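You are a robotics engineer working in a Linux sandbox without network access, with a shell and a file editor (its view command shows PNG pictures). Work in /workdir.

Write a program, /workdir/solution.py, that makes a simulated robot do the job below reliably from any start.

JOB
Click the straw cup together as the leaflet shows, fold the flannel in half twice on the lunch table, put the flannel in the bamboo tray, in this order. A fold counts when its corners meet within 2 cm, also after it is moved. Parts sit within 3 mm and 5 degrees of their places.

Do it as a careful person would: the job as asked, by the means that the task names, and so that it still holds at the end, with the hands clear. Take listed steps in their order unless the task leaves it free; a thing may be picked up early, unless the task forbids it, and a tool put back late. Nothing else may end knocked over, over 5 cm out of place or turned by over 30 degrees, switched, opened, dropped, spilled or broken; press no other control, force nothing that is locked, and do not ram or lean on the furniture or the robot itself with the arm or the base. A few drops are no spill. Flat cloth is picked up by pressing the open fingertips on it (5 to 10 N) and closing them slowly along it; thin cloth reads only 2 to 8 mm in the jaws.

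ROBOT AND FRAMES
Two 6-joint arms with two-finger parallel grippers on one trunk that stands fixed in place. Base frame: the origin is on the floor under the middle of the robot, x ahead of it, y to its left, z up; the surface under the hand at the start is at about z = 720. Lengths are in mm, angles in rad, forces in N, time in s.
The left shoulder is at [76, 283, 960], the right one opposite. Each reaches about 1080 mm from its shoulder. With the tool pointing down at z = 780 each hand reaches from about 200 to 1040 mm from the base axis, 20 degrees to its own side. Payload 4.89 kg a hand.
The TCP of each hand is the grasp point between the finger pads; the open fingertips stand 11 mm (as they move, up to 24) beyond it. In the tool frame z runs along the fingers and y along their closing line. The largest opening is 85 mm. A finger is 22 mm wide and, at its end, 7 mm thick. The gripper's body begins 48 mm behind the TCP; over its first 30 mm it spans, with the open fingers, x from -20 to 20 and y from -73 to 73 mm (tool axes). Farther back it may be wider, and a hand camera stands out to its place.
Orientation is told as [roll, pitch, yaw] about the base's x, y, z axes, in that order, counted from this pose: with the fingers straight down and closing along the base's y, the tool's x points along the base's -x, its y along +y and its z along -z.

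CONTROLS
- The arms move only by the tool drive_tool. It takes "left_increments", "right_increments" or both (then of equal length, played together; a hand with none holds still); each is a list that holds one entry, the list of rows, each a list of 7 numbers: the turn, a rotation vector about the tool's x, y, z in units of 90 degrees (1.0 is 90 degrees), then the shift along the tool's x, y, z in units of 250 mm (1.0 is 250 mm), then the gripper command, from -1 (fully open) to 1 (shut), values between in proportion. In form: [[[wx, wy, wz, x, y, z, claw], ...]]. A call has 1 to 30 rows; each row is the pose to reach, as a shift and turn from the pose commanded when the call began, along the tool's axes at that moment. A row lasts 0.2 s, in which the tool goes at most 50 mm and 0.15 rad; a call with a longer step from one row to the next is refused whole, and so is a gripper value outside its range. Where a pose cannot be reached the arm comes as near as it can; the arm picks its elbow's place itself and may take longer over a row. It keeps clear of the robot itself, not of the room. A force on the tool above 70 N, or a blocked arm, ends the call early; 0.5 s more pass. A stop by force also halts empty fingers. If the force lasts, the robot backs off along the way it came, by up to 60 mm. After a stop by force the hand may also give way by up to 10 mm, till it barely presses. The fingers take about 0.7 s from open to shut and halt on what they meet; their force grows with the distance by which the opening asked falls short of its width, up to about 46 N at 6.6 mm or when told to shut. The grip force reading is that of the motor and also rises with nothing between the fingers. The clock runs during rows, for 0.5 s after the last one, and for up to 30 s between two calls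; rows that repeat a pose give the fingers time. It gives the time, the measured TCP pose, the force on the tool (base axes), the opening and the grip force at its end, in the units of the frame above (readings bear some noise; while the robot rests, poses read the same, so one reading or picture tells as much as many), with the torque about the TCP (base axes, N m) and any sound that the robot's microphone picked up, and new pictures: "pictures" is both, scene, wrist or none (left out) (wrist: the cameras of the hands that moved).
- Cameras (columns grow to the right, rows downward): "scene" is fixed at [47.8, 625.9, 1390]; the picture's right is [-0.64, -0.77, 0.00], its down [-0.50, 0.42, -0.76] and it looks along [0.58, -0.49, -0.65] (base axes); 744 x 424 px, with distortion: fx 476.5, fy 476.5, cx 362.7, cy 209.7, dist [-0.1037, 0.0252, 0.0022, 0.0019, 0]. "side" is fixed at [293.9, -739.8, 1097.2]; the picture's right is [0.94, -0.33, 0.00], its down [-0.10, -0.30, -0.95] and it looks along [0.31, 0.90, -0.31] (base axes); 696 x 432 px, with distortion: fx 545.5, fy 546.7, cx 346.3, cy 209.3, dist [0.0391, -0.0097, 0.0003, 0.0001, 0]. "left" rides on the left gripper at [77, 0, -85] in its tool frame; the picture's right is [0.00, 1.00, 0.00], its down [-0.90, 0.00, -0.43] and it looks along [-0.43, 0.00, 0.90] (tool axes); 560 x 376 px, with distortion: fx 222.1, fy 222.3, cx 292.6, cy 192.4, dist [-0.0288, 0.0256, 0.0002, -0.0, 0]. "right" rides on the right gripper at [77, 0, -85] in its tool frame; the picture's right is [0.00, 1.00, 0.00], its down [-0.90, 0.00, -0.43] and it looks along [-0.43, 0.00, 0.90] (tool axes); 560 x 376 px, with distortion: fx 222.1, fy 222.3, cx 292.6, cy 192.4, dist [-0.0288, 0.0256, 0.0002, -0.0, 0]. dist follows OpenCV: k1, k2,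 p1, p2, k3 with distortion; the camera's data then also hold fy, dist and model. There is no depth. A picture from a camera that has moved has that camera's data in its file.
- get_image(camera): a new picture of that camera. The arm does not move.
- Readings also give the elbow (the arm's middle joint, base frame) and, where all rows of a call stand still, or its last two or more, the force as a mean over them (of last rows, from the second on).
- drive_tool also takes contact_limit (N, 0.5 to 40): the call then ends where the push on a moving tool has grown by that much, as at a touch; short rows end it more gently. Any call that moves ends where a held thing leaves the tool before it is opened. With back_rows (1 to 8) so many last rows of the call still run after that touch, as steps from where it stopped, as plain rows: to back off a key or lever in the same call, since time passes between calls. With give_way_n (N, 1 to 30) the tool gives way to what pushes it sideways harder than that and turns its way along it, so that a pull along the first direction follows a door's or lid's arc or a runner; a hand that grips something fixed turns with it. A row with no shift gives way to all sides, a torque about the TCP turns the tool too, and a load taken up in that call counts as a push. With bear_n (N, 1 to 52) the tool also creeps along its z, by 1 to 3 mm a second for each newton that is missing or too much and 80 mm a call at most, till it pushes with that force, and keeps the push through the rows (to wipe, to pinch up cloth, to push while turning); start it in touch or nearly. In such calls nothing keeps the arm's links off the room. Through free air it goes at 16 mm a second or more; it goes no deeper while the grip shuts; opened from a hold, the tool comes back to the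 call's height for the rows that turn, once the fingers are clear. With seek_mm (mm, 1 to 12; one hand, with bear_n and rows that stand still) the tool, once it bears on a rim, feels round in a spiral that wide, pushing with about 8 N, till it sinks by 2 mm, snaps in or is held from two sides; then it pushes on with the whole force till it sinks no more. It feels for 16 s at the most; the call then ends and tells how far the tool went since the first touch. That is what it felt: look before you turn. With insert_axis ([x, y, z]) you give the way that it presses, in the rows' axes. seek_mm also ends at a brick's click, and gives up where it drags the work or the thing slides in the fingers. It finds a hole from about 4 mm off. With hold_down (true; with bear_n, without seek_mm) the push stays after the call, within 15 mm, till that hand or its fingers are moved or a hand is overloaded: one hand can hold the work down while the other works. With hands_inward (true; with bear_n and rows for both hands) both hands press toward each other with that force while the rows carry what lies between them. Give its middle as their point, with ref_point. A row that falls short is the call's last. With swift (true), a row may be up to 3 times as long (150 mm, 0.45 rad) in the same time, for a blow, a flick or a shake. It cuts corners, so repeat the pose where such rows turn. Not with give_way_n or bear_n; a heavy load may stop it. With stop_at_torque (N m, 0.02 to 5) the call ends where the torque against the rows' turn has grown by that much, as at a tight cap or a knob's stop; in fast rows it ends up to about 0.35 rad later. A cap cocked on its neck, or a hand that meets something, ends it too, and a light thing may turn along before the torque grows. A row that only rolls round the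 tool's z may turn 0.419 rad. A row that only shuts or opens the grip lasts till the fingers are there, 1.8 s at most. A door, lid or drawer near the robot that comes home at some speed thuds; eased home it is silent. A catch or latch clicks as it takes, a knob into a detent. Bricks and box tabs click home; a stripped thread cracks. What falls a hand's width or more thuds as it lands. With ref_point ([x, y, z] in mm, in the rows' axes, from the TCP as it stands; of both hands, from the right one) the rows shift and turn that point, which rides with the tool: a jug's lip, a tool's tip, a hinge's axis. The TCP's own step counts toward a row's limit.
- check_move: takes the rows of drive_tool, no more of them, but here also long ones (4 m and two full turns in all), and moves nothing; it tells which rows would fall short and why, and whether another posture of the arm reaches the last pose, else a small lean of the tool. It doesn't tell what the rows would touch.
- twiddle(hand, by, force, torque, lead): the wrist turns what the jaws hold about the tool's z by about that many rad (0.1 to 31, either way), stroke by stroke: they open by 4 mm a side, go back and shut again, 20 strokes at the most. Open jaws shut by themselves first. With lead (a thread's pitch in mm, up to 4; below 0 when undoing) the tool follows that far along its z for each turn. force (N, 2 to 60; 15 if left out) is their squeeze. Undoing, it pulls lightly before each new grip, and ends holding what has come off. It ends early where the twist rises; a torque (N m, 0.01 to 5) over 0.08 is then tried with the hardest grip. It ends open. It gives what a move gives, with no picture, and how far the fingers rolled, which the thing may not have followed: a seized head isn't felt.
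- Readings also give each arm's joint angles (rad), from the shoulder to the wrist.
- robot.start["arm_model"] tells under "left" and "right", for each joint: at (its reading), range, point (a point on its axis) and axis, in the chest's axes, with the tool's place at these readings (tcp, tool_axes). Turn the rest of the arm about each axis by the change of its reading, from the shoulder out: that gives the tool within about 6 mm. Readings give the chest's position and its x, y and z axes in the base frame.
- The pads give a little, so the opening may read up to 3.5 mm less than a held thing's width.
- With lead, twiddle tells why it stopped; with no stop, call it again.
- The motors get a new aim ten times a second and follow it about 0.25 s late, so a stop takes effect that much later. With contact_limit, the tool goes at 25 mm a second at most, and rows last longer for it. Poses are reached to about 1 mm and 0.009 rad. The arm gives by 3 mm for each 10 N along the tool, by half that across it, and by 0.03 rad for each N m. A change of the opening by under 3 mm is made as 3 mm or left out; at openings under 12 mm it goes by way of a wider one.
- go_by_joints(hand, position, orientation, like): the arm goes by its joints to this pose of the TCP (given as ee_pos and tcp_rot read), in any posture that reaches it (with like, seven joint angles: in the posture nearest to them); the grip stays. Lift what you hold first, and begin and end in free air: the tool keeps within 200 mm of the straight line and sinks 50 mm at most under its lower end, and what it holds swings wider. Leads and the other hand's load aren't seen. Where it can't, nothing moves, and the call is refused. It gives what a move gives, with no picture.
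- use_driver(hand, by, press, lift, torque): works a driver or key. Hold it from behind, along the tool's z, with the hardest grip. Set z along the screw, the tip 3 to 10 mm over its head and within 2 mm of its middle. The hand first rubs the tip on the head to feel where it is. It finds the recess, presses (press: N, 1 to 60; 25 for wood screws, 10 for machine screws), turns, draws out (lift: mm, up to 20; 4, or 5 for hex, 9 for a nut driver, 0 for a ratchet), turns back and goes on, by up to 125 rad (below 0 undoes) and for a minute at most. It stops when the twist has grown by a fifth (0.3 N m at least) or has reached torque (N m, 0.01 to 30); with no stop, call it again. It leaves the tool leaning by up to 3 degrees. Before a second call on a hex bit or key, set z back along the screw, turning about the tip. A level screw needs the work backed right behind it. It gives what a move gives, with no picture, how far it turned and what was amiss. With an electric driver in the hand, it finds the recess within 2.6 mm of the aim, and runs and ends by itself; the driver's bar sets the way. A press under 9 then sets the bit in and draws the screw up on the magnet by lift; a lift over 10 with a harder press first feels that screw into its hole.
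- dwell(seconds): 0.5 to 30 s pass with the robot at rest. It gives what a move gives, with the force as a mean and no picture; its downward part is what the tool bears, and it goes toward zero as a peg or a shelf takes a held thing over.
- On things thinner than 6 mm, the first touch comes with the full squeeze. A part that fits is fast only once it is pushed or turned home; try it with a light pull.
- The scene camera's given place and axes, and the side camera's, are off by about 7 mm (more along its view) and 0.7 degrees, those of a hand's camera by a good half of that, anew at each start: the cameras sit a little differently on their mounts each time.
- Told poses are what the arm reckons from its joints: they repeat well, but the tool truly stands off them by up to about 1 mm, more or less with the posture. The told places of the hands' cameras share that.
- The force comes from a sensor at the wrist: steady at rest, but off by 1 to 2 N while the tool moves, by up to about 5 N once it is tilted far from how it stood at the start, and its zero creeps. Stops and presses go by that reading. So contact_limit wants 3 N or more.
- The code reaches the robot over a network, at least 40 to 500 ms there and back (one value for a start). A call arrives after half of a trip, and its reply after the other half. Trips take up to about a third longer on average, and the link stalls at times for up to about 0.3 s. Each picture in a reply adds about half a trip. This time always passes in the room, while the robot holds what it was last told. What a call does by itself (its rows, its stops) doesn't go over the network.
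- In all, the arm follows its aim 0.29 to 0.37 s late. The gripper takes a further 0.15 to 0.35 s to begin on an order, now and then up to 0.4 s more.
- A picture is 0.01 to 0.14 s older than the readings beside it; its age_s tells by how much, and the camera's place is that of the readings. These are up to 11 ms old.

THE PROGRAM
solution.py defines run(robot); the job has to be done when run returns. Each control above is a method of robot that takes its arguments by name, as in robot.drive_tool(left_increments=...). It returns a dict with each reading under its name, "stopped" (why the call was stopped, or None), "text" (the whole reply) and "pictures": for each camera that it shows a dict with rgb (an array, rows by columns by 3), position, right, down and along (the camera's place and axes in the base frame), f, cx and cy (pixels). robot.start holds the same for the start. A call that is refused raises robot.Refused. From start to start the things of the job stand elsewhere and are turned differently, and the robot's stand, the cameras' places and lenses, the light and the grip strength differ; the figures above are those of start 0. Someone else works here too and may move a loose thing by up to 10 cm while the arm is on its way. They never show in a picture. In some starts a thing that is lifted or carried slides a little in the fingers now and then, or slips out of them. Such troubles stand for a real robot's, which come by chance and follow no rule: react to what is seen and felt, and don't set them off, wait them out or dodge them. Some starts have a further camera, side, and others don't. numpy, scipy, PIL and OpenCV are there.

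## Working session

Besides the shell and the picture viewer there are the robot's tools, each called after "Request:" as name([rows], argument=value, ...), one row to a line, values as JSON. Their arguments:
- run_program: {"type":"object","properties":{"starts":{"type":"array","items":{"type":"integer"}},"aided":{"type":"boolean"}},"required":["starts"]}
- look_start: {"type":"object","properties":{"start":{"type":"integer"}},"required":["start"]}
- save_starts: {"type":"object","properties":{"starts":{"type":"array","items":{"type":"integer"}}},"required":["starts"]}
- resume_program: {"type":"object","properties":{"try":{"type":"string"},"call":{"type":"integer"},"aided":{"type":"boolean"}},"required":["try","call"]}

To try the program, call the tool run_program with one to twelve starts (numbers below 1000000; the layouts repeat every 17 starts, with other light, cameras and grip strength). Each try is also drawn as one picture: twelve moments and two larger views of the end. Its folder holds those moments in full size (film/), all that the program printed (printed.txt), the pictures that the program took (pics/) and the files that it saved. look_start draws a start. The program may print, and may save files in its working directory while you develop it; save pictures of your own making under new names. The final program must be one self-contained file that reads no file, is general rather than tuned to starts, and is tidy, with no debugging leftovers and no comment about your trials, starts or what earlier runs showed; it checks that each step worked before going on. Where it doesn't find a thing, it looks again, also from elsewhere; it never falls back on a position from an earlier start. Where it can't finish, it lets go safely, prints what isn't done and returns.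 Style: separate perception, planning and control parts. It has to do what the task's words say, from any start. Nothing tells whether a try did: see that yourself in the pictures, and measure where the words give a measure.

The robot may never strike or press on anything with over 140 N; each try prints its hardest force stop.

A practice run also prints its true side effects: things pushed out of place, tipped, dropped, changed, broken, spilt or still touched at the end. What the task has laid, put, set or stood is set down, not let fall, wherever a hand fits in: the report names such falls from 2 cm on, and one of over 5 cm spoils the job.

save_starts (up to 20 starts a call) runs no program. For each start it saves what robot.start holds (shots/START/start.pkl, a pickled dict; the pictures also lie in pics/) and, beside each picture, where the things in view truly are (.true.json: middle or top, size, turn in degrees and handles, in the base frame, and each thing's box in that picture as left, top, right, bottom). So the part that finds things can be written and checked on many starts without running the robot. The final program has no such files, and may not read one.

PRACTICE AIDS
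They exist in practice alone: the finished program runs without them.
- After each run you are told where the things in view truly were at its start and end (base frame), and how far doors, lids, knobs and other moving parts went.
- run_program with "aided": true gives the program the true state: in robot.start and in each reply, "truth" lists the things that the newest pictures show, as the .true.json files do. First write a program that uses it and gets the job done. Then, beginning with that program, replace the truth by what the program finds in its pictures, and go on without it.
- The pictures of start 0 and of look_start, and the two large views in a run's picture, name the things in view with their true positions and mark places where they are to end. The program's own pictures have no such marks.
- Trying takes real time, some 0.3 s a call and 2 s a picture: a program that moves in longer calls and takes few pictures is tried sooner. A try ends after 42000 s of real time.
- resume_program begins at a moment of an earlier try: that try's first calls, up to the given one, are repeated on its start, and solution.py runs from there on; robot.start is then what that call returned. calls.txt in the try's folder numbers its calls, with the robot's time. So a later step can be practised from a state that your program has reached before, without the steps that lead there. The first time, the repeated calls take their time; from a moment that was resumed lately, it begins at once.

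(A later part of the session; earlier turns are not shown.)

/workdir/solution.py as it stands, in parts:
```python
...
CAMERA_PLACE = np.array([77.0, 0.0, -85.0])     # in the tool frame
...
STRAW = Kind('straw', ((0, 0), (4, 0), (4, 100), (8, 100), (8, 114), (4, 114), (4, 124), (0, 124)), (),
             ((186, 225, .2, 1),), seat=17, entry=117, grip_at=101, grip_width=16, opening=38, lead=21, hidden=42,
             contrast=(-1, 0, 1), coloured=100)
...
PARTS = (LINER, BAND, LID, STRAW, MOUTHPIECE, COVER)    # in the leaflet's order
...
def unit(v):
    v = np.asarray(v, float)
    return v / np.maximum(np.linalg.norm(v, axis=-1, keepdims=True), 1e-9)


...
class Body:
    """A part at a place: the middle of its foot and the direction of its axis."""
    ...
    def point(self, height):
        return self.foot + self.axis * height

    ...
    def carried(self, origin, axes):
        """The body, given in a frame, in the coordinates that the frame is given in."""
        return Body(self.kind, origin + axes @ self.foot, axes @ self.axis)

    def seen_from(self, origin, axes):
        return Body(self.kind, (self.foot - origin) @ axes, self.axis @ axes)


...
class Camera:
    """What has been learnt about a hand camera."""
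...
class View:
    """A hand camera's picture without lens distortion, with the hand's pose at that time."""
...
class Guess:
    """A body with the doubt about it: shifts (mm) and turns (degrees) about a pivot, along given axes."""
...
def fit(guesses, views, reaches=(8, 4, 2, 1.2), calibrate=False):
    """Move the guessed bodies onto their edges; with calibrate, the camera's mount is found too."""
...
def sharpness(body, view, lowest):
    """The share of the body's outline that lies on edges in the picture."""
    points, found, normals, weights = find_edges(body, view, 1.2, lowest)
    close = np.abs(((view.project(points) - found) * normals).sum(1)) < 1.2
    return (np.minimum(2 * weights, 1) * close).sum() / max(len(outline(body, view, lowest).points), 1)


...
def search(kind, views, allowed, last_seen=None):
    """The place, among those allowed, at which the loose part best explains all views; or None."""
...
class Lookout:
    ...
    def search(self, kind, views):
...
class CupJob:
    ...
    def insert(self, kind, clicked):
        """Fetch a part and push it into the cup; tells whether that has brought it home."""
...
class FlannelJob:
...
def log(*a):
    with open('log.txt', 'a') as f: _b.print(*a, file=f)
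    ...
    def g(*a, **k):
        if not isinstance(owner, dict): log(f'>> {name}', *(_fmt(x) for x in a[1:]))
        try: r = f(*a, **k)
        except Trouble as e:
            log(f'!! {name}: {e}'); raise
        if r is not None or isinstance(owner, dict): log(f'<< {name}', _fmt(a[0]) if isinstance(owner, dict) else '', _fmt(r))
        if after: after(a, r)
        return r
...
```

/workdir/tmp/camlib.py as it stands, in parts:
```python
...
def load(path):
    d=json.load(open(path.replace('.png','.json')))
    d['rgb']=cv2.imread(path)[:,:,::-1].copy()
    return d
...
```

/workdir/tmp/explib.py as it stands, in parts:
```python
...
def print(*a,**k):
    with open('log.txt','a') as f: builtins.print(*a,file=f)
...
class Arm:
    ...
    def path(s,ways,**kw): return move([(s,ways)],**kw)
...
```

View /workdir/tmp/a.png

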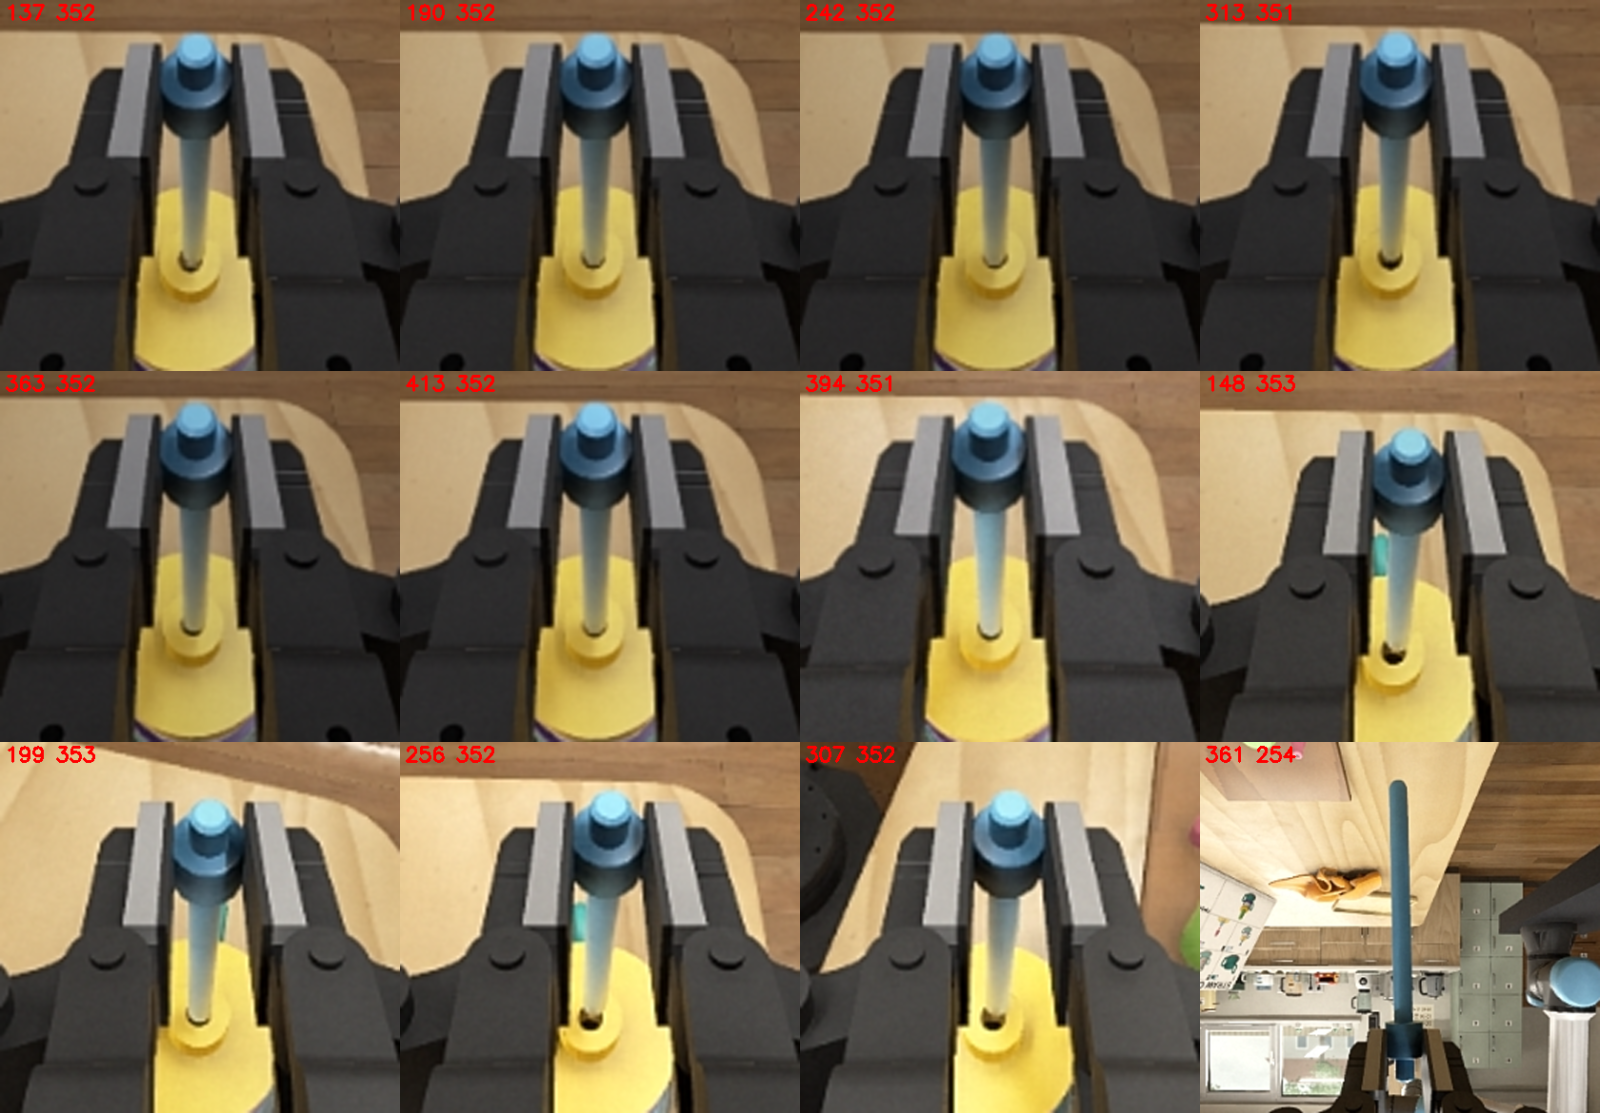

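```bash
cd /workdir && grep -c "<< lower_into_cup  False" runs/0[23]*/log.txt | grep -v ":0"; for f in $(grep -l "<< lower_into_cup  False" runs/030*/log.txt); do echo $f; awk '/>> add cover/,0' $f | grep -A40 "<< pick_up" | cut -c1-220 | grep -v "sight_cup\|SEEN" | head -36; done | head -80
```

```text
runs/030_start170/log.txt:1
runs/030_start176/log.txt:3
runs/030_start178/log.txt:2
runs/030_start170/log.txt
<< pick_up  (cover mid [-0.3, 0.0, 29.9] ax [0.004, 0.0, -1.0], Way([548.8, -321.6, 71.3] yaw 0 lean 0))
>> bring_over_cup cover mid [-0.3, 0.0, 29.9] ax [0.004, 0.0, -1.0]
   336.9 r n13 [520.6, -420.8, 242.9] > [520.6, -420.7, 243.2] y0 l0 F[0.0, -0.9, -0.4] g28.8/45.6 wrist  
   AGREE 0.82 lid mid [445.0, -421.4, 103.0] ax [0.0, 0.0, 1.0] ERR [0.0, 0.6, 0.0] tilt 0/0
<< bring_over_cup  cover mid [-0.1, 0.1, 29.0] ax [0.004, -0.001, -1.0]
   HELD cover mid [520.6, -420.6, 214.2] ax [0.0, -0.003, 1.0] ERR [-1.4, 0.4, 1.2] tilt 0/0
>> lower_into_cup cover mid [-0.1, 0.1, 29.0] ax [0.004, -0.001, -1.0]
   339.0 r n5 [445.0, -421.5, 240.0] > [445.0, -421.8, 240.1] y-0 l0 F[0.6, -0.4, -0.3] g28.8/45.8  
   342.2 r n12 [445.0, -421.5, 184.0] > [444.6, -421.5, 183.7] y-0 l0 F[0.0, -0.7, 0.2] g28.8/46.4 5  
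   343.4 r n2 [445.5, -421.6, 184.0] > [444.6, -421.5, 183.9] y-0 l0 F[-0.1, -0.9, 0.1] g28.8/45.9  
   344.5 r n2 [445.9, -421.8, 184.0] > [445.8, -422.0, 183.8] y-0 l0 F[-0.1, -0.6, -0.2] g28.8/46.3  
   345.7 r n2 [445.1, -421.5, 184.0] > [444.7, -421.3, 183.9] y-0 l0 F[-0.2, -0.9, -0.5] g28.8/45.7  
   347.1 r n8 [445.1, -421.5, 152.0] > [444.6, -421.6, 180.9] y-0 l0 F[0.7, -0.8, 1.6] g28.8/45.6 9 stopped in row 4 (right hand): the force on the tool changed by as much as  
>> feel_for_hole
   364.4 r n3 [444.6, -421.6, 180.9] > [444.2, -422.2, 177.6] y0 l0 F[-0.1, -0.6, -0.3] g28.8/45.8 12 4 [-0.003999989333341866, -0.0019999826666989334, 0.9999900000273332]  the right tool went since the first touch: [-0.
   365.4 r n1 [444.2, -422.2, 177.6] > [444.2, -422.2, 177.5] y0 l0 F[0.3, -0.7, -0.3] g28.8/46.2  
<< lower_into_cup  False
   366.6 r n2 [444.2, -422.2, 202.5] > [444.3, -422.1, 202.3] y1 l1 F[0.1, -0.4, -0.7] g28.8/45.7  
>> bring_over_cup cover mid [-0.1, 0.1, 29.0] ax [0.004, -0.001, -1.0]
   369.0 r n8 [521.7, -421.5, 242.0] > [522.0, -422.4, 241.3] y0 l1 F[0.0, -1.0, -0.2] g28.8/46.2 wrist  
   AGREE 0.81 lid mid [444.9, -421.3, 103.0] ax [0.0, 0.0, 1.0] ERR [-1.1, 0.7, 0.0] tilt 0/0
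<< bring_over_cup  cover mid [0.3, 0.2, 28.8] ax [0.013, -0.003, -1.0]
   HELD cover mid [521.4, -422.3, 212.5] ax [-0.003, -0.001, 1.0] ERR [-1.6, -0.3, 1.5] tilt 0/1
>> lower_into_cup cover mid [0.3, 0.2, 28.8] ax [0.013, -0.003, -1.0]
   371.1 r n5 [445.6, -421.4, 239.8] > [445.7, -421.3, 239.7] y0 l1 F[1.0, -0.8, -0.2] g28.8/45.4  
   374.3 r n12 [445.6, -421.4, 183.8] > [445.5, -421.1, 184.1] y0 l1 F[1.1, -0.9, -0.3] g28.8/45.9 5  
   375.5 r n2 [446.0, -421.7, 183.8] > [445.5, -421.1, 184.0] y0 l1 F[1.0, -1.0, -0.3] g28.8/45.9  
   376.6 r n2 [446.4, -421.9, 183.8] > [446.2, -421.9, 183.8] y0 l1 F[0.5, -0.1, -0.4] g28.8/46.2  
   377.8 r n2 [446.1, -421.4, 183.8] > [446.2, -421.9, 183.8] y0 l1 F[0.8, -0.1, -0.1] g28.8/45.7  
   379.9 r n8 [446.1, -421.4, 151.8] > [446.4, -421.6, 165.4] y-1 l1 F[0.8, -0.6, 0.7] g28.8/45.9 9 stopped in row 7 (right hand): the force on the tool changed by as much as  heard: snap
   381.2 r n4 [446.4, -421.6, 151.8] > [446.0, -421.5, 165.4] y-1 l1 F[0.6, -0.8, 0.7] g28.8/46.0 9 stopped in row 3 (right hand): the force on the tool changed by as much as  
<< lower_into_cup  True
>> press 52.00 -0.20 .
   382.8 r n2 [446.0, -421.5, 165.4] > [446.0, -421.5, 165.4] y-1 l1 F[0.4, -0.7, -0.3] g52.9/0.1  
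   384.3 r n4 [446.7, -421.3, 208.4] > [446.3, -420.6, 208.0] y-1 l1 F[0.4, -0.3, -0.8] g52.9/0.0  
runs/030_start176/log.txt
<< pick_up  (cover mid [0.7, 0.0, 28.6] ax [-0.002, -0.0, -1.0], Way([670.6, -334.6, 71.3] yaw -85 lean 0))
>> bring_over_cup cover mid [0.7, 0.0, 28.6] ax [-0.002, -0.0, -1.0]
   760.4 r n20 [613.5, -434.0, 241.6] > [613.3, -434.0, 240.7] y0 l0 F[0.7, 0.4, 0.1] g28.8/45.7 wrist  
   AGREE 0.74 lid mid [538.3, -433.0, 103.0] ax [0.0, 0.0, 1.0] ERR [-0.7, -0.0, 0.0] tilt 0/0
<< bring_over_cup  cover mid [0.7, -0.0, 28.7] ax [-0.001, -0.0, -1.0]
   HELD cover mid [612.5, -434.1, 212.0] ax [0.002, 0.002, 1.0] ERR [0.5, -0.1, 0.0] tilt 0/0
>> lower_into_cup cover mid [0.7, -0.0, 28.7] ax [-0.001, -0.0, -1.0]
   762.5 r n4 [539.0, -433.0, 239.7] > [539.0, -433.1, 239.7] y0 l0 F[0.5, -0.3, -0.2] g28.8/45.1  
   765.8 r n12 [539.0, -433.0, 183.7] > [538.3, -433.5, 183.7] y0 l0 F[0.8, -0.3, -0.1] g28.8/46.0 5  
   767.1 r n2 [539.7, -432.4, 183.7] > [539.3, -432.8, 183.8] y0 l0 F[0.3, -0.4, -0.1] g28.8/45.7  
   768.7 r n9 [539.7, -432.4, 151.7] > [539.8, -433.0, 179.9] y-0 l0 F[0.0, 0.0, 2.4] g28.8/45.6 9 stopped in row 4 (right hand): the force on the tool changed by as much as  
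>> feel_for_hole
   786.2 r n3 [539.8, -433.0, 179.9] > [539.4, -433.3, 179.5] y-0 l0 F[-0.4, 0.4, 7.7] g28.8/46.0 12 4 [-0.0009999998333333415, 0.0019999976666676836, 0.9999975000017083]  the right tool went since the first touch: [-0.6
   787.4 r n1 [539.8, -433.0, 182.2] > [539.4, -433.2, 179.6] y-0 l0 F[0.0, 0.4, 2.8] g28.8/45.8  
<< lower_into_cup  False
   788.7 r n2 [539.4, -433.2, 204.6] > [539.1, -433.0, 204.0] y-0 l0 F[0.1, 0.1, -0.7] g28.8/45.3  
>> bring_over_cup cover mid [0.7, -0.0, 28.7] ax [-0.001, -0.0, -1.0]
   791.2 r n8 [615.3, -433.1, 241.7] > [614.7, -432.9, 240.9] y0 l0 F[-0.1, -0.1, -0.8] g28.8/45.8 wrist  
   AGREE 0.77 lid mid [539.0, -433.0, 103.0] ax [0.0, 0.0, 1.0] ERR [-0.0, -0.0, 0.0] tilt 0/0
<< bring_over_cup  cover mid [1.5, -0.1, 29.8] ax [-0.003, -0.0, -1.0]
   HELD cover mid [613.2, -433.1, 211.1] ax [0.002, 0.004, 1.0] ERR [0.2, -0.1, -0.9] tilt 0/1
>> lower_into_cup cover mid [1.5, -0.1, 29.8] ax [-0.003, -0.0, -1.0]
   793.4 r n4 [540.4, -432.9, 240.8] > [540.3, -433.2, 239.5] y-0 l0 F[0.4, -0.1, -0.4] g28.8/45.8  
   796.7 r n12 [540.4, -432.9, 184.8] > [540.5, -432.7, 183.8] y-0 l0 F[0.3, -0.3, -0.1] g28.8/45.6 5  
   799.0 r n8 [540.4, -432.9, 152.8] > [540.5, -433.0, 164.0] y-0 l0 F[0.4, -0.1, -0.9] g28.8/45.3 9 stopped in row 8 (right hand): the force on the tool changed by as much as  heard: snap
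   800.4 r n3 [540.5, -433.0, 152.8] > [540.6, -433.1, 163.9] y-0 l0 F[0.7, 0.0, 1.4] g28.8/45.8 9 stopped in row 3 (right hand): the force on the tool changed by as much as  
<< lower_into_cup  True
>> press 52.00 -0.80 .
   802.1 r n2 [540.6, -433.1, 163.9] > [540.5, -433.1, 164.0] y-0 l0 F[0.4, -0.3, 0.1] g52.8/0.0  
   803.8 r n4 [540.5, -432.9, 206.9] > [540.3, -433.2, 207.1] y-0 l0 F[0.4, -0.1, -0.8] g52.8/0.1  
   805.5 r n1 [540.5, -432.9, 206.9] > [540.2, -433.2, 207.0] y-0 l0 F[0.4, 0.0, -0.7] g85.2/0.0  
   807.9 r n7 [616.0, -433.2, 211.0] > [615.3, -433.6, 210.8] y-0 l0 F[0.4, -0.2, -0.2] g85.2/0.0 wrist  
   AGREE 0.98 cover mid [539.3, -433.5, 135.0] ax [0.0, 0.0, 1.0] ERR [-0.7, -0.5, 0.0] tilt 0/0
runs/030_start178/log.txt
<< pick_up  (cover mid [-0.7, 0.0, 28.2] ax [0.005, -0.0, -1.0], Way([645.7, -276.2, 71.3] yaw 0 lean 0))
>> bring_over_cup cover mid [-0.7, 0.0, 28.2] ax [0.005, -0.0, -1.0]
   327.0 r n13 [621.6, -371.0, 241.2] > [620.6, -370.8, 240.5] y-0 l0 F[-0.1, -0.1, -0.8] g28.7/46.0 wrist  
   AGREE 0.85 lid mid [545.1, -371.1, 103.0] ax [0.0, 0.0, 1.0] ERR [-0.9, -0.1, 0.0] tilt 0/0
<< bring_over_cup  cover mid [-1.2, 0.0, 28.4] ax [0.021, -0.002, -1.0]
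   HELD cover mid [621.6, -370.9, 212.1] ax [-0.016, 0.002, 1.0] ERR [-1.4, 0.1, 0.1] tilt 1/0
>> lower_into_cup cover mid [-1.2, 0.0, 28.4] ax [0.021, -0.002, -1.0]
   329.1 r n5 [544.5, -371.0, 239.4] > [544.2, -370.4, 239.1] y-0 l1 F[0.3, -0.5, -0.6] g28.7/46.0  
   332.2 r n12 [544.5, -371.0, 183.4] > [544.0, -370.7, 183.3] y-0 l1 F[0.2, -0.6, 0.0] g28.7/46.1 5  
```

```bash
cd /workdir && cat runs/058_start451/pics/002_right.json | head -c 900; echo; ls runs/030_start180/pics 2>/dev/null | wc -l; ls -d runs/*/pics | wc -l; ls runs/058_start451/pics | grep png | tr '\n' ' '
```

```text
{"position": [524.0, -209.0, 1139.6], "right": [0.0002, 1.0, 0.0001], "down": [0.9027, -0.0002, 0.4302], "along": [0.4302, 0.0001, -0.9027], "f": 222.1, "cx": 292.6, "cy": 192.4, "fy": 222.3, "dist": [-0.0288, 0.0256, 0.0002, -0.0, 0], "model": "radial", "age_s": 0.084}
0
202
000_left.png 000_right.png 000_scene.png 000_side.png 002_right.png 004_right.png 008_right.png 010_right.png 011_right.png 013_right.png 015_right.png 016_right.png 020_right.png 029_right.png 030_right.png 031_right.png 033_right.png 034_right.png 036_right.png 040_right.png 042_right.png 064_right.png 066_right.png 067_right.png 071_right.png 073_right.png 075_right.png 076_right.png 077_right.png 079_right.png 101_right.png 102_right.png 103_right.png 107_right.png 109_right.png 110_right.png 112_right.png 113_right.png 114_right.png 115_right.png 122_right.png 123_right.png 124_right.png 126_right.png 127_right.png 128_right.png 129_right.png 131_right.png 132_right.png 133_right.png 134_right.png 136_right.png 137_right.png 138_right.png 139_right.png 140_right.png 142_right.png 143_right.png 144_right.png 145_right.png 146_right.png 148_right.png 149_right.png 150_right.png 151_right.png 152_right.png 154_right.png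 155_right.png 156_right.png 157_right.png 158_right.png 160_right.png 161_right.png 162_right.png 163_right.png 164_right.png 166_right.png 167_right.png 168_right.png 169_right.png 
```

```bash
cd /workdir && cat > tmp/inhand.py <<'E'
# rebuild the views at which fit_in_hand ran, from logs and pictures
import re,glob,sys,json,pickle,numpy as np,cv2
sys.path.insert(0,'/workdir')
from solution import *
M=np.array([[0,1,0],[-.9027,0,-.4302],[-.4302,0,.9027]]).T
K={k.name:k for k in PARTS}
def view(f,cam,gap,table=720):
    j=json.load(open(f[:-4]+'.json')); j['rgb']=cv2.imread(f)[...,::-1]
    A=np.column_stack([j['right'],j['down'],j['along']])@M.T; u,_,vt=np.linalg.svd(A); A=u@vt
    tcp=np.array(j['position'])-table*Z-A@CAMERA_PLACE
    return View(j,cam,table,tcp,A,gap)
def cases(pats,names=('bring_over_cup',)):
    for d in sorted(sum((glob.glob(f'/workdir/runs/{p}') for p in pats),[])):
        pics=sorted(glob.glob(d+'/pics/*_right.png'))[1:]
        if not pics: continue
        L=open(d+'/log.txt').read().split('\n'); cam=Camera(); n=-1; view(pics[0],cam,85)
        for i,l in enumerate(L):
            if re.match(r'   [\d.]+ r n',l) and ' wrist ' in l: n+=1; gap=float(re.search(r' g([\d.]+)/',l)[1])
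            m=re.search(r'mount (\[.*?\]) table ([\d.]+)',l)
            if m: cam.mount=np.array(eval(m[1]))/[1,1,1,57,57,57]; table=float(m[2])
            for nm in names:
                m=re.match(r'>> %s (\w+) mid (\[.*?\]) ax (\[.*?\])'%nm,l)
                if m:
                    k=K[m[1]]; ax=unit(eval(m[3])); held=Body(k,np.array(eval(m[2]))-ax*k.height/2,ax)
                if l.startswith('<< '+nm):
                    h=re.search(r'mid (\[.*?\]) ax .*ERR (\[.*?\]) tilt (\d+)/(\d+)',L[i+1])
                    if h:
                        v=view(pics[n],cam,gap,table); true=(np.array(eval(h[1]))-np.array(eval(h[2]))-v.tcp)@v.tool_axes
                        yield d[-8:]+' '+nm[:3]+' '+pics[n][-13:-10],held,v,true,int(h[4])
E
cat > /tmp/t.py <<'E'
import sys; sys.path.insert(0,'/workdir/tmp')
from inhand import *
for name,held,v,true,tilt in cases(['056_*','058_*']):
    k=held.kind
    if k is STRAW: continue
    e=held.carried(v.tcp,v.tool_axes); ha={'axes': v.tool_axes, 'pivot': k.grip_at + 5, 'lowest': 0}
    out=[]
    for doubt in (((0,0,2),(0,0,0)),((1.5, .2, 2), (.3, 2.5, 0))):
        bs=[fit([Guess(replace(e,foot=e.point(-s)),*doubt,**ha)],[v],(4,2,1.2))[0] for s in (0,4,8,12)]
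        sc=[sharpness(b,v,0) for b in bs]; i=np.argmax(np.array(sc)+[.1,0,0,0]); b=bs[i].seen_from(v.tcp,v.tool_axes)
        out.append(f'{i} {sc[i]:.2f} {b.middle-true} {np.degrees(b.axis[0]):.1f}')
    print(name,k.name,'prior',held.middle-true,f'{sharpness(e,v,0):.2f}',*out,tilt,sep=' | ')
E
python3 /tmp/t.py | sort -t'|' -k2,2 -s
```

```text
start615 bri 073 | band | prior | [-2.2  0.2  0.8] | 0.53 | 0 0.52 [-2.2  0.2  0.5] 0.1 | 0 0.70 [-1.1  0.5 -0.4] 0.2 | 0
start616 bri 069 | band | prior | [0.8 0.1 0.3] | 0.40 | 0 0.91 [ 0.8  0.1 -1. ] 0.2 | 0 0.89 [ 0.5 -0.  -0.7] 0.4 | 0
start442 bri 069 | band | prior | [-0.3  0.4  0.5] | 0.77 | 0 0.86 [-0.3  0.4 -0.2] -0.2 | 0 0.86 [-0.5  0.4  0.2] 0.4 | 0
start443 bri 067 | band | prior | [-0.1 -0.2  0.4] | 0.24 | 0 0.81 [-0.1 -0.2 -1.2] -0.0 | 0 0.89 [-0.5 -0.2 -0.8] 0.1 | 0
start444 bri 066 | band | prior | [1.3 0.4 0.3] | 0.29 | 0 0.88 [ 1.3  0.4 -1.4] -0.1 | 0 0.92 [ 0.7  0.3 -0.7] 0.0 | 0
start445 bri 073 | band | prior | [-1.1  0.5  0.7] | 0.59 | 0 0.79 [-1.1  0.5 -0.2] 0.1 | 0 0.81 [-0.8  0.4 -0.3] 0.8 | 0
start446 bri 072 | band | prior | [-0.6  0.9  0.6] | 0.66 | 0 0.86 [-0.6  0.9 -0.3] 0.1 | 0 0.88 [-0.7  1.2 -0.3] 0.1 | 0
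start447 bri 088 | band | prior | [-0.4  1.4  7.4] | 0.12 | 0 0.12 [-0.4  1.4  7.3] 0.1 | 0 0.39 [-0.8  1.4  3.8] -2.2 | 1
start448 bri 067 | band | prior | [-0.9  0.3  0. ] | 0.61 | 0 0.82 [-0.9  0.3 -1. ] -0.1 | 0 0.87 [-0.5  0.6 -1.3] 0.1 | 0
start450 bri 090 | band | prior | [-0.2 -0.2  0.1] | 0.81 | 0 0.93 [-0.2 -0.2 -0.8] 0.3 | 0 0.93 [-0.4 -0.1 -0.6] 0.4 | 0
start451 bri 079 | band | prior | [0.3 0.4 0.3] | 0.51 | 0 0.89 [ 0.3  0.4 -0.7] -0.1 | 0 0.90 [ 0.5  0.8 -0.9] -0.0 | 0
start453 bri 066 | band | prior | [ 1.3 -0.9  0.7] | 0.28 | 0 0.86 [ 1.3 -0.9 -1.1] -0.1 | 0 0.87 [ 1.1 -0.9 -0.7] 0.4 | 0
start454 bri 070 | band | prior | [1.2 0.7 0.3] | 0.45 | 0 0.89 [ 1.2  0.7 -0.9] -0.1 | 0 0.89 [ 1.1  0.8 -0.8] -0.1 | 0
start615 bri 188 | cover | prior | [-1.6 -0.3  0.7] | 0.14 | 0 0.14 [-1.6 -0.3  1. ] -0.0 | 0 0.15 [-1.5 -0.2  1.2] -0.3 | 0
start616 bri 187 | cover | prior | [1.2 0.2 0.5] | 0.68 | 0 0.68 [1.2 0.2 0.1] -0.0 | 0 0.70 [0.7 0.2 0.7] 0.3 | 0
start615 bri 099 | lid | prior | [-1.7 -0.4  1. ] | 0.57 | 0 0.58 [-1.7 -0.4  1.1] -0.1 | 0 0.63 [-0.8 -0.2  0.4] -1.1 | 0
start616 bri 095 | lid | prior | [ 1.9 -0.   0.5] | 0.26 | 0 0.63 [ 1.9 -0.  -1.7] 0.2 | 0 0.73 [ 0.6 -0.1 -0.1] -1.0 | 0
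start442 bri 094 | lid | prior | [-1.6  0.7  0.1] | 0.76 | 0 0.76 [-1.6  0.7  0.1] 0.2 | 0 0.77 [-1.7  0.8  0.5] -2.2 | 0
start443 bri 092 | lid | prior | [-1.6  0.6  0.5] | 0.74 | 0 0.75 [-1.6  0.6  0.4] 0.4 | 0 0.65 [-0.9  0.6 -0.1] -0.9 | 0
start444 bri 094 | lid | prior | [1.2 0.9 0.5] | 0.48 | 0 0.74 [ 1.2  0.9 -1.3] 0.1 | 0 0.77 [ 0.8  0.9 -0.7] -0.4 | 0
start445 bri 097 | lid | prior | [-0.9  0.7 -0.2] | 0.66 | 0 0.69 [-0.9  0.7 -0.3] -0.1 | 0 0.63 [-0.6  0.7 -0.4] -1.7 | 0
start446 bri 100 | lid | prior | [-1.3  1.2  0.5] | 0.72 | 0 0.73 [-1.3  1.2  0.3] -0.1 | 0 0.70 [-1.1  1.3  0.1] -0.9 | 0
start447 bri 116 | lid | prior | [0.4 0.6 0.2] | 0.40 | 0 0.58 [ 0.4  0.6 -0.9] 0.1 | 0 0.57 [ 0.   0.6 -0.1] -1.5 | 0
start448 bri 092 | lid | prior | [-0.8 -0.2  0.7] | 0.52 | 0 0.60 [-0.8 -0.2 -0. ] -0.1 | 0 0.59 [-0.5  0.1 -0.1] -1.4 | 0
start450 bri 118 | lid | prior | [-2.3 -0.1 -0.2] | 0.65 | 0 0.73 [-2.3 -0.1  0.3] -0.0 | 0 0.74 [-1.6  0.1 -0. ] -1.9 | 0
start453 bri 090 | lid | prior | [ 1.4 -0.4  0.2] | 0.29 | 0 0.29 [ 1.4 -0.4  0.2] 0.2 | 0 0.73 [ 0.3 -0.3 -0.1] -1.7 | 0
start454 bri 097 | lid | prior | [ 1.4 -0.3  0.7] | 0.31 | 0 0.31 [ 1.4 -0.3  0.8] -0.0 | 0 0.60 [ 0.9 -0.2  0.1] -2.1 | 0
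start615 bri 046 | liner | prior | [-0.5 -0.6  0.4] | 0.39 | 0 0.60 [-0.5 -0.6 -1. ] -0.0 | 0 0.65 [-0.7 -0.4 -1. ] 0.2 | 0
start616 bri 042 | liner | prior | [ 0.9 -0.2  0.5] | 0.46 | 0 0.59 [ 0.9 -0.2 -0.6] 0.0 | 0 0.57 [ 0.7 -0.1 -1.3] 0.6 | 0
start442 bri 042 | liner | prior | [-1.6  0.6  1.1] | 0.35 | 0 0.37 [-1.6  0.6  1.4] 0.0 | 0 0.52 [-0.2  0.6 -2.1] 0.7 | 0
start443 bri 041 | liner | prior | [-1.   1.   0.4] | 0.63 | 0 0.59 [-1.   1.   0.7] -0.2 | 0 0.69 [-0.3  1.  -1.3] 0.2 | 0
start444 bri 042 | liner | prior | [ 0.7  0.9 -0.4] | 0.80 | 0 0.73 [0.7 0.9 0.4] -0.2 | 0 0.80 [ 1.1  0.9 -1.2] 0.3 | 0
start445 bri 046 | liner | prior | [-1.1  0.4  0.5] | 0.46 | 0 0.46 [-1.1  0.4 -0.2] 0.0 | 0 0.48 [-0.4  0.3 -1.9] 0.2 | 0
start446 bri 042 | liner | prior | [-1.7  0.7  0.1] | 0.57 | 0 0.61 [-1.7  0.7 -0.2] 0.1 | 0 0.65 [-0.9  0.9 -1.2] -0.0 | 0
start447 bri 041 | liner | prior | [-1.3  0.9  0.7] | 0.48 | 0 0.46 [-1.3  0.9  1.3] 0.1 | 0 0.62 [-0.1  1.  -1.3] 0.3 | 0
start448 bri 041 | liner | prior | [-1.9  0.5  0.4] | 0.48 | 0 0.59 [-1.9  0.5 -0.4] -0.0 | 0 0.67 [-0.8  0.7 -1.2] -0.6 | 1
start450 bri 061 | liner | prior | [-2.   0.5  0.5] | 0.59 | 0 0.61 [-2.   0.5  1.4] -0.2 | 0 0.73 [-0.9  0.6 -0.9] -0.0 | 0
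start451 bri 042 | liner | prior | [-0.6  1.1  0.6] | 0.52 | 0 0.51 [-0.6  1.1  0.9] -0.1 | 0 0.73 [ 0.5  1.5 -1.1] 0.0 | 1
start453 bri 041 | liner | prior | [ 1.1 -0.5  0.5] | 0.47 | 0 0.49 [ 1.1 -0.5 -0.3] 0.1 | 0 0.55 [ 2.1 -0.4 -2. ] 0.2 | 0
start454 bri 042 | liner | prior | [ 0.2 -0.2  0.4] | 0.66 | 0 0.71 [ 0.2 -0.2 -0.3] 0.0 | 0 0.71 [ 0.8 -0.  -1.2] 0.0 | 0
start615 bri 169 | mouthpiece | prior | [-0.8 -0.7  0.7] | 0.60 | 0 0.60 [-0.8 -0.7  0.6] -0.1 | 0 0.81 [-1.2 -0.5  1.4] 0.5 | 1
start616 bri 155 | mouthpiece | prior | [ 0.6 -0.1  0.7] | 0.44 | 0 0.57 [ 0.6 -0.1 -0.1] -57.0 | 0 0.62 [ 0.3 -0.1  0.2] -57.0 | 1
```

```bash
cd /workdir; ls; wc -l src/*.py; ls runs | tail -30
```

```text
keep
pics
runs
shots
solution.py
src
src_018
src_021
src_023
src_025
src_028
src_029
src_030
src_032
src_033
src_035
src_037
src_039
src_043
src_044
src_052
src_053
src_054
src_055
start0
tmp
   237 src/a_head.py
    98 src/b_view.py
   288 src/c_parts.py
   175 src/d_table.py
   231 src/e_plan.py
   206 src/f_clothplan.py
   218 src/g_control.py
   380 src/h_cup.py
   250 src/i_flannel.py
    23 src/j_run.py
  2106 total
054_start435
054_start437
054_start449
055_start612
055_start613
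055_start614
055_start615
055_start616
055_start617
055_start618
055_start619
055_start620
055_start621
055_start622
055_start623
056_start615
056_start616
057_start616
058_start442
058_start443
058_start444
058_start445
058_start446
058_start447
058_start448
058_start450
058_start451
058_start452
058_start453
058_start454
```

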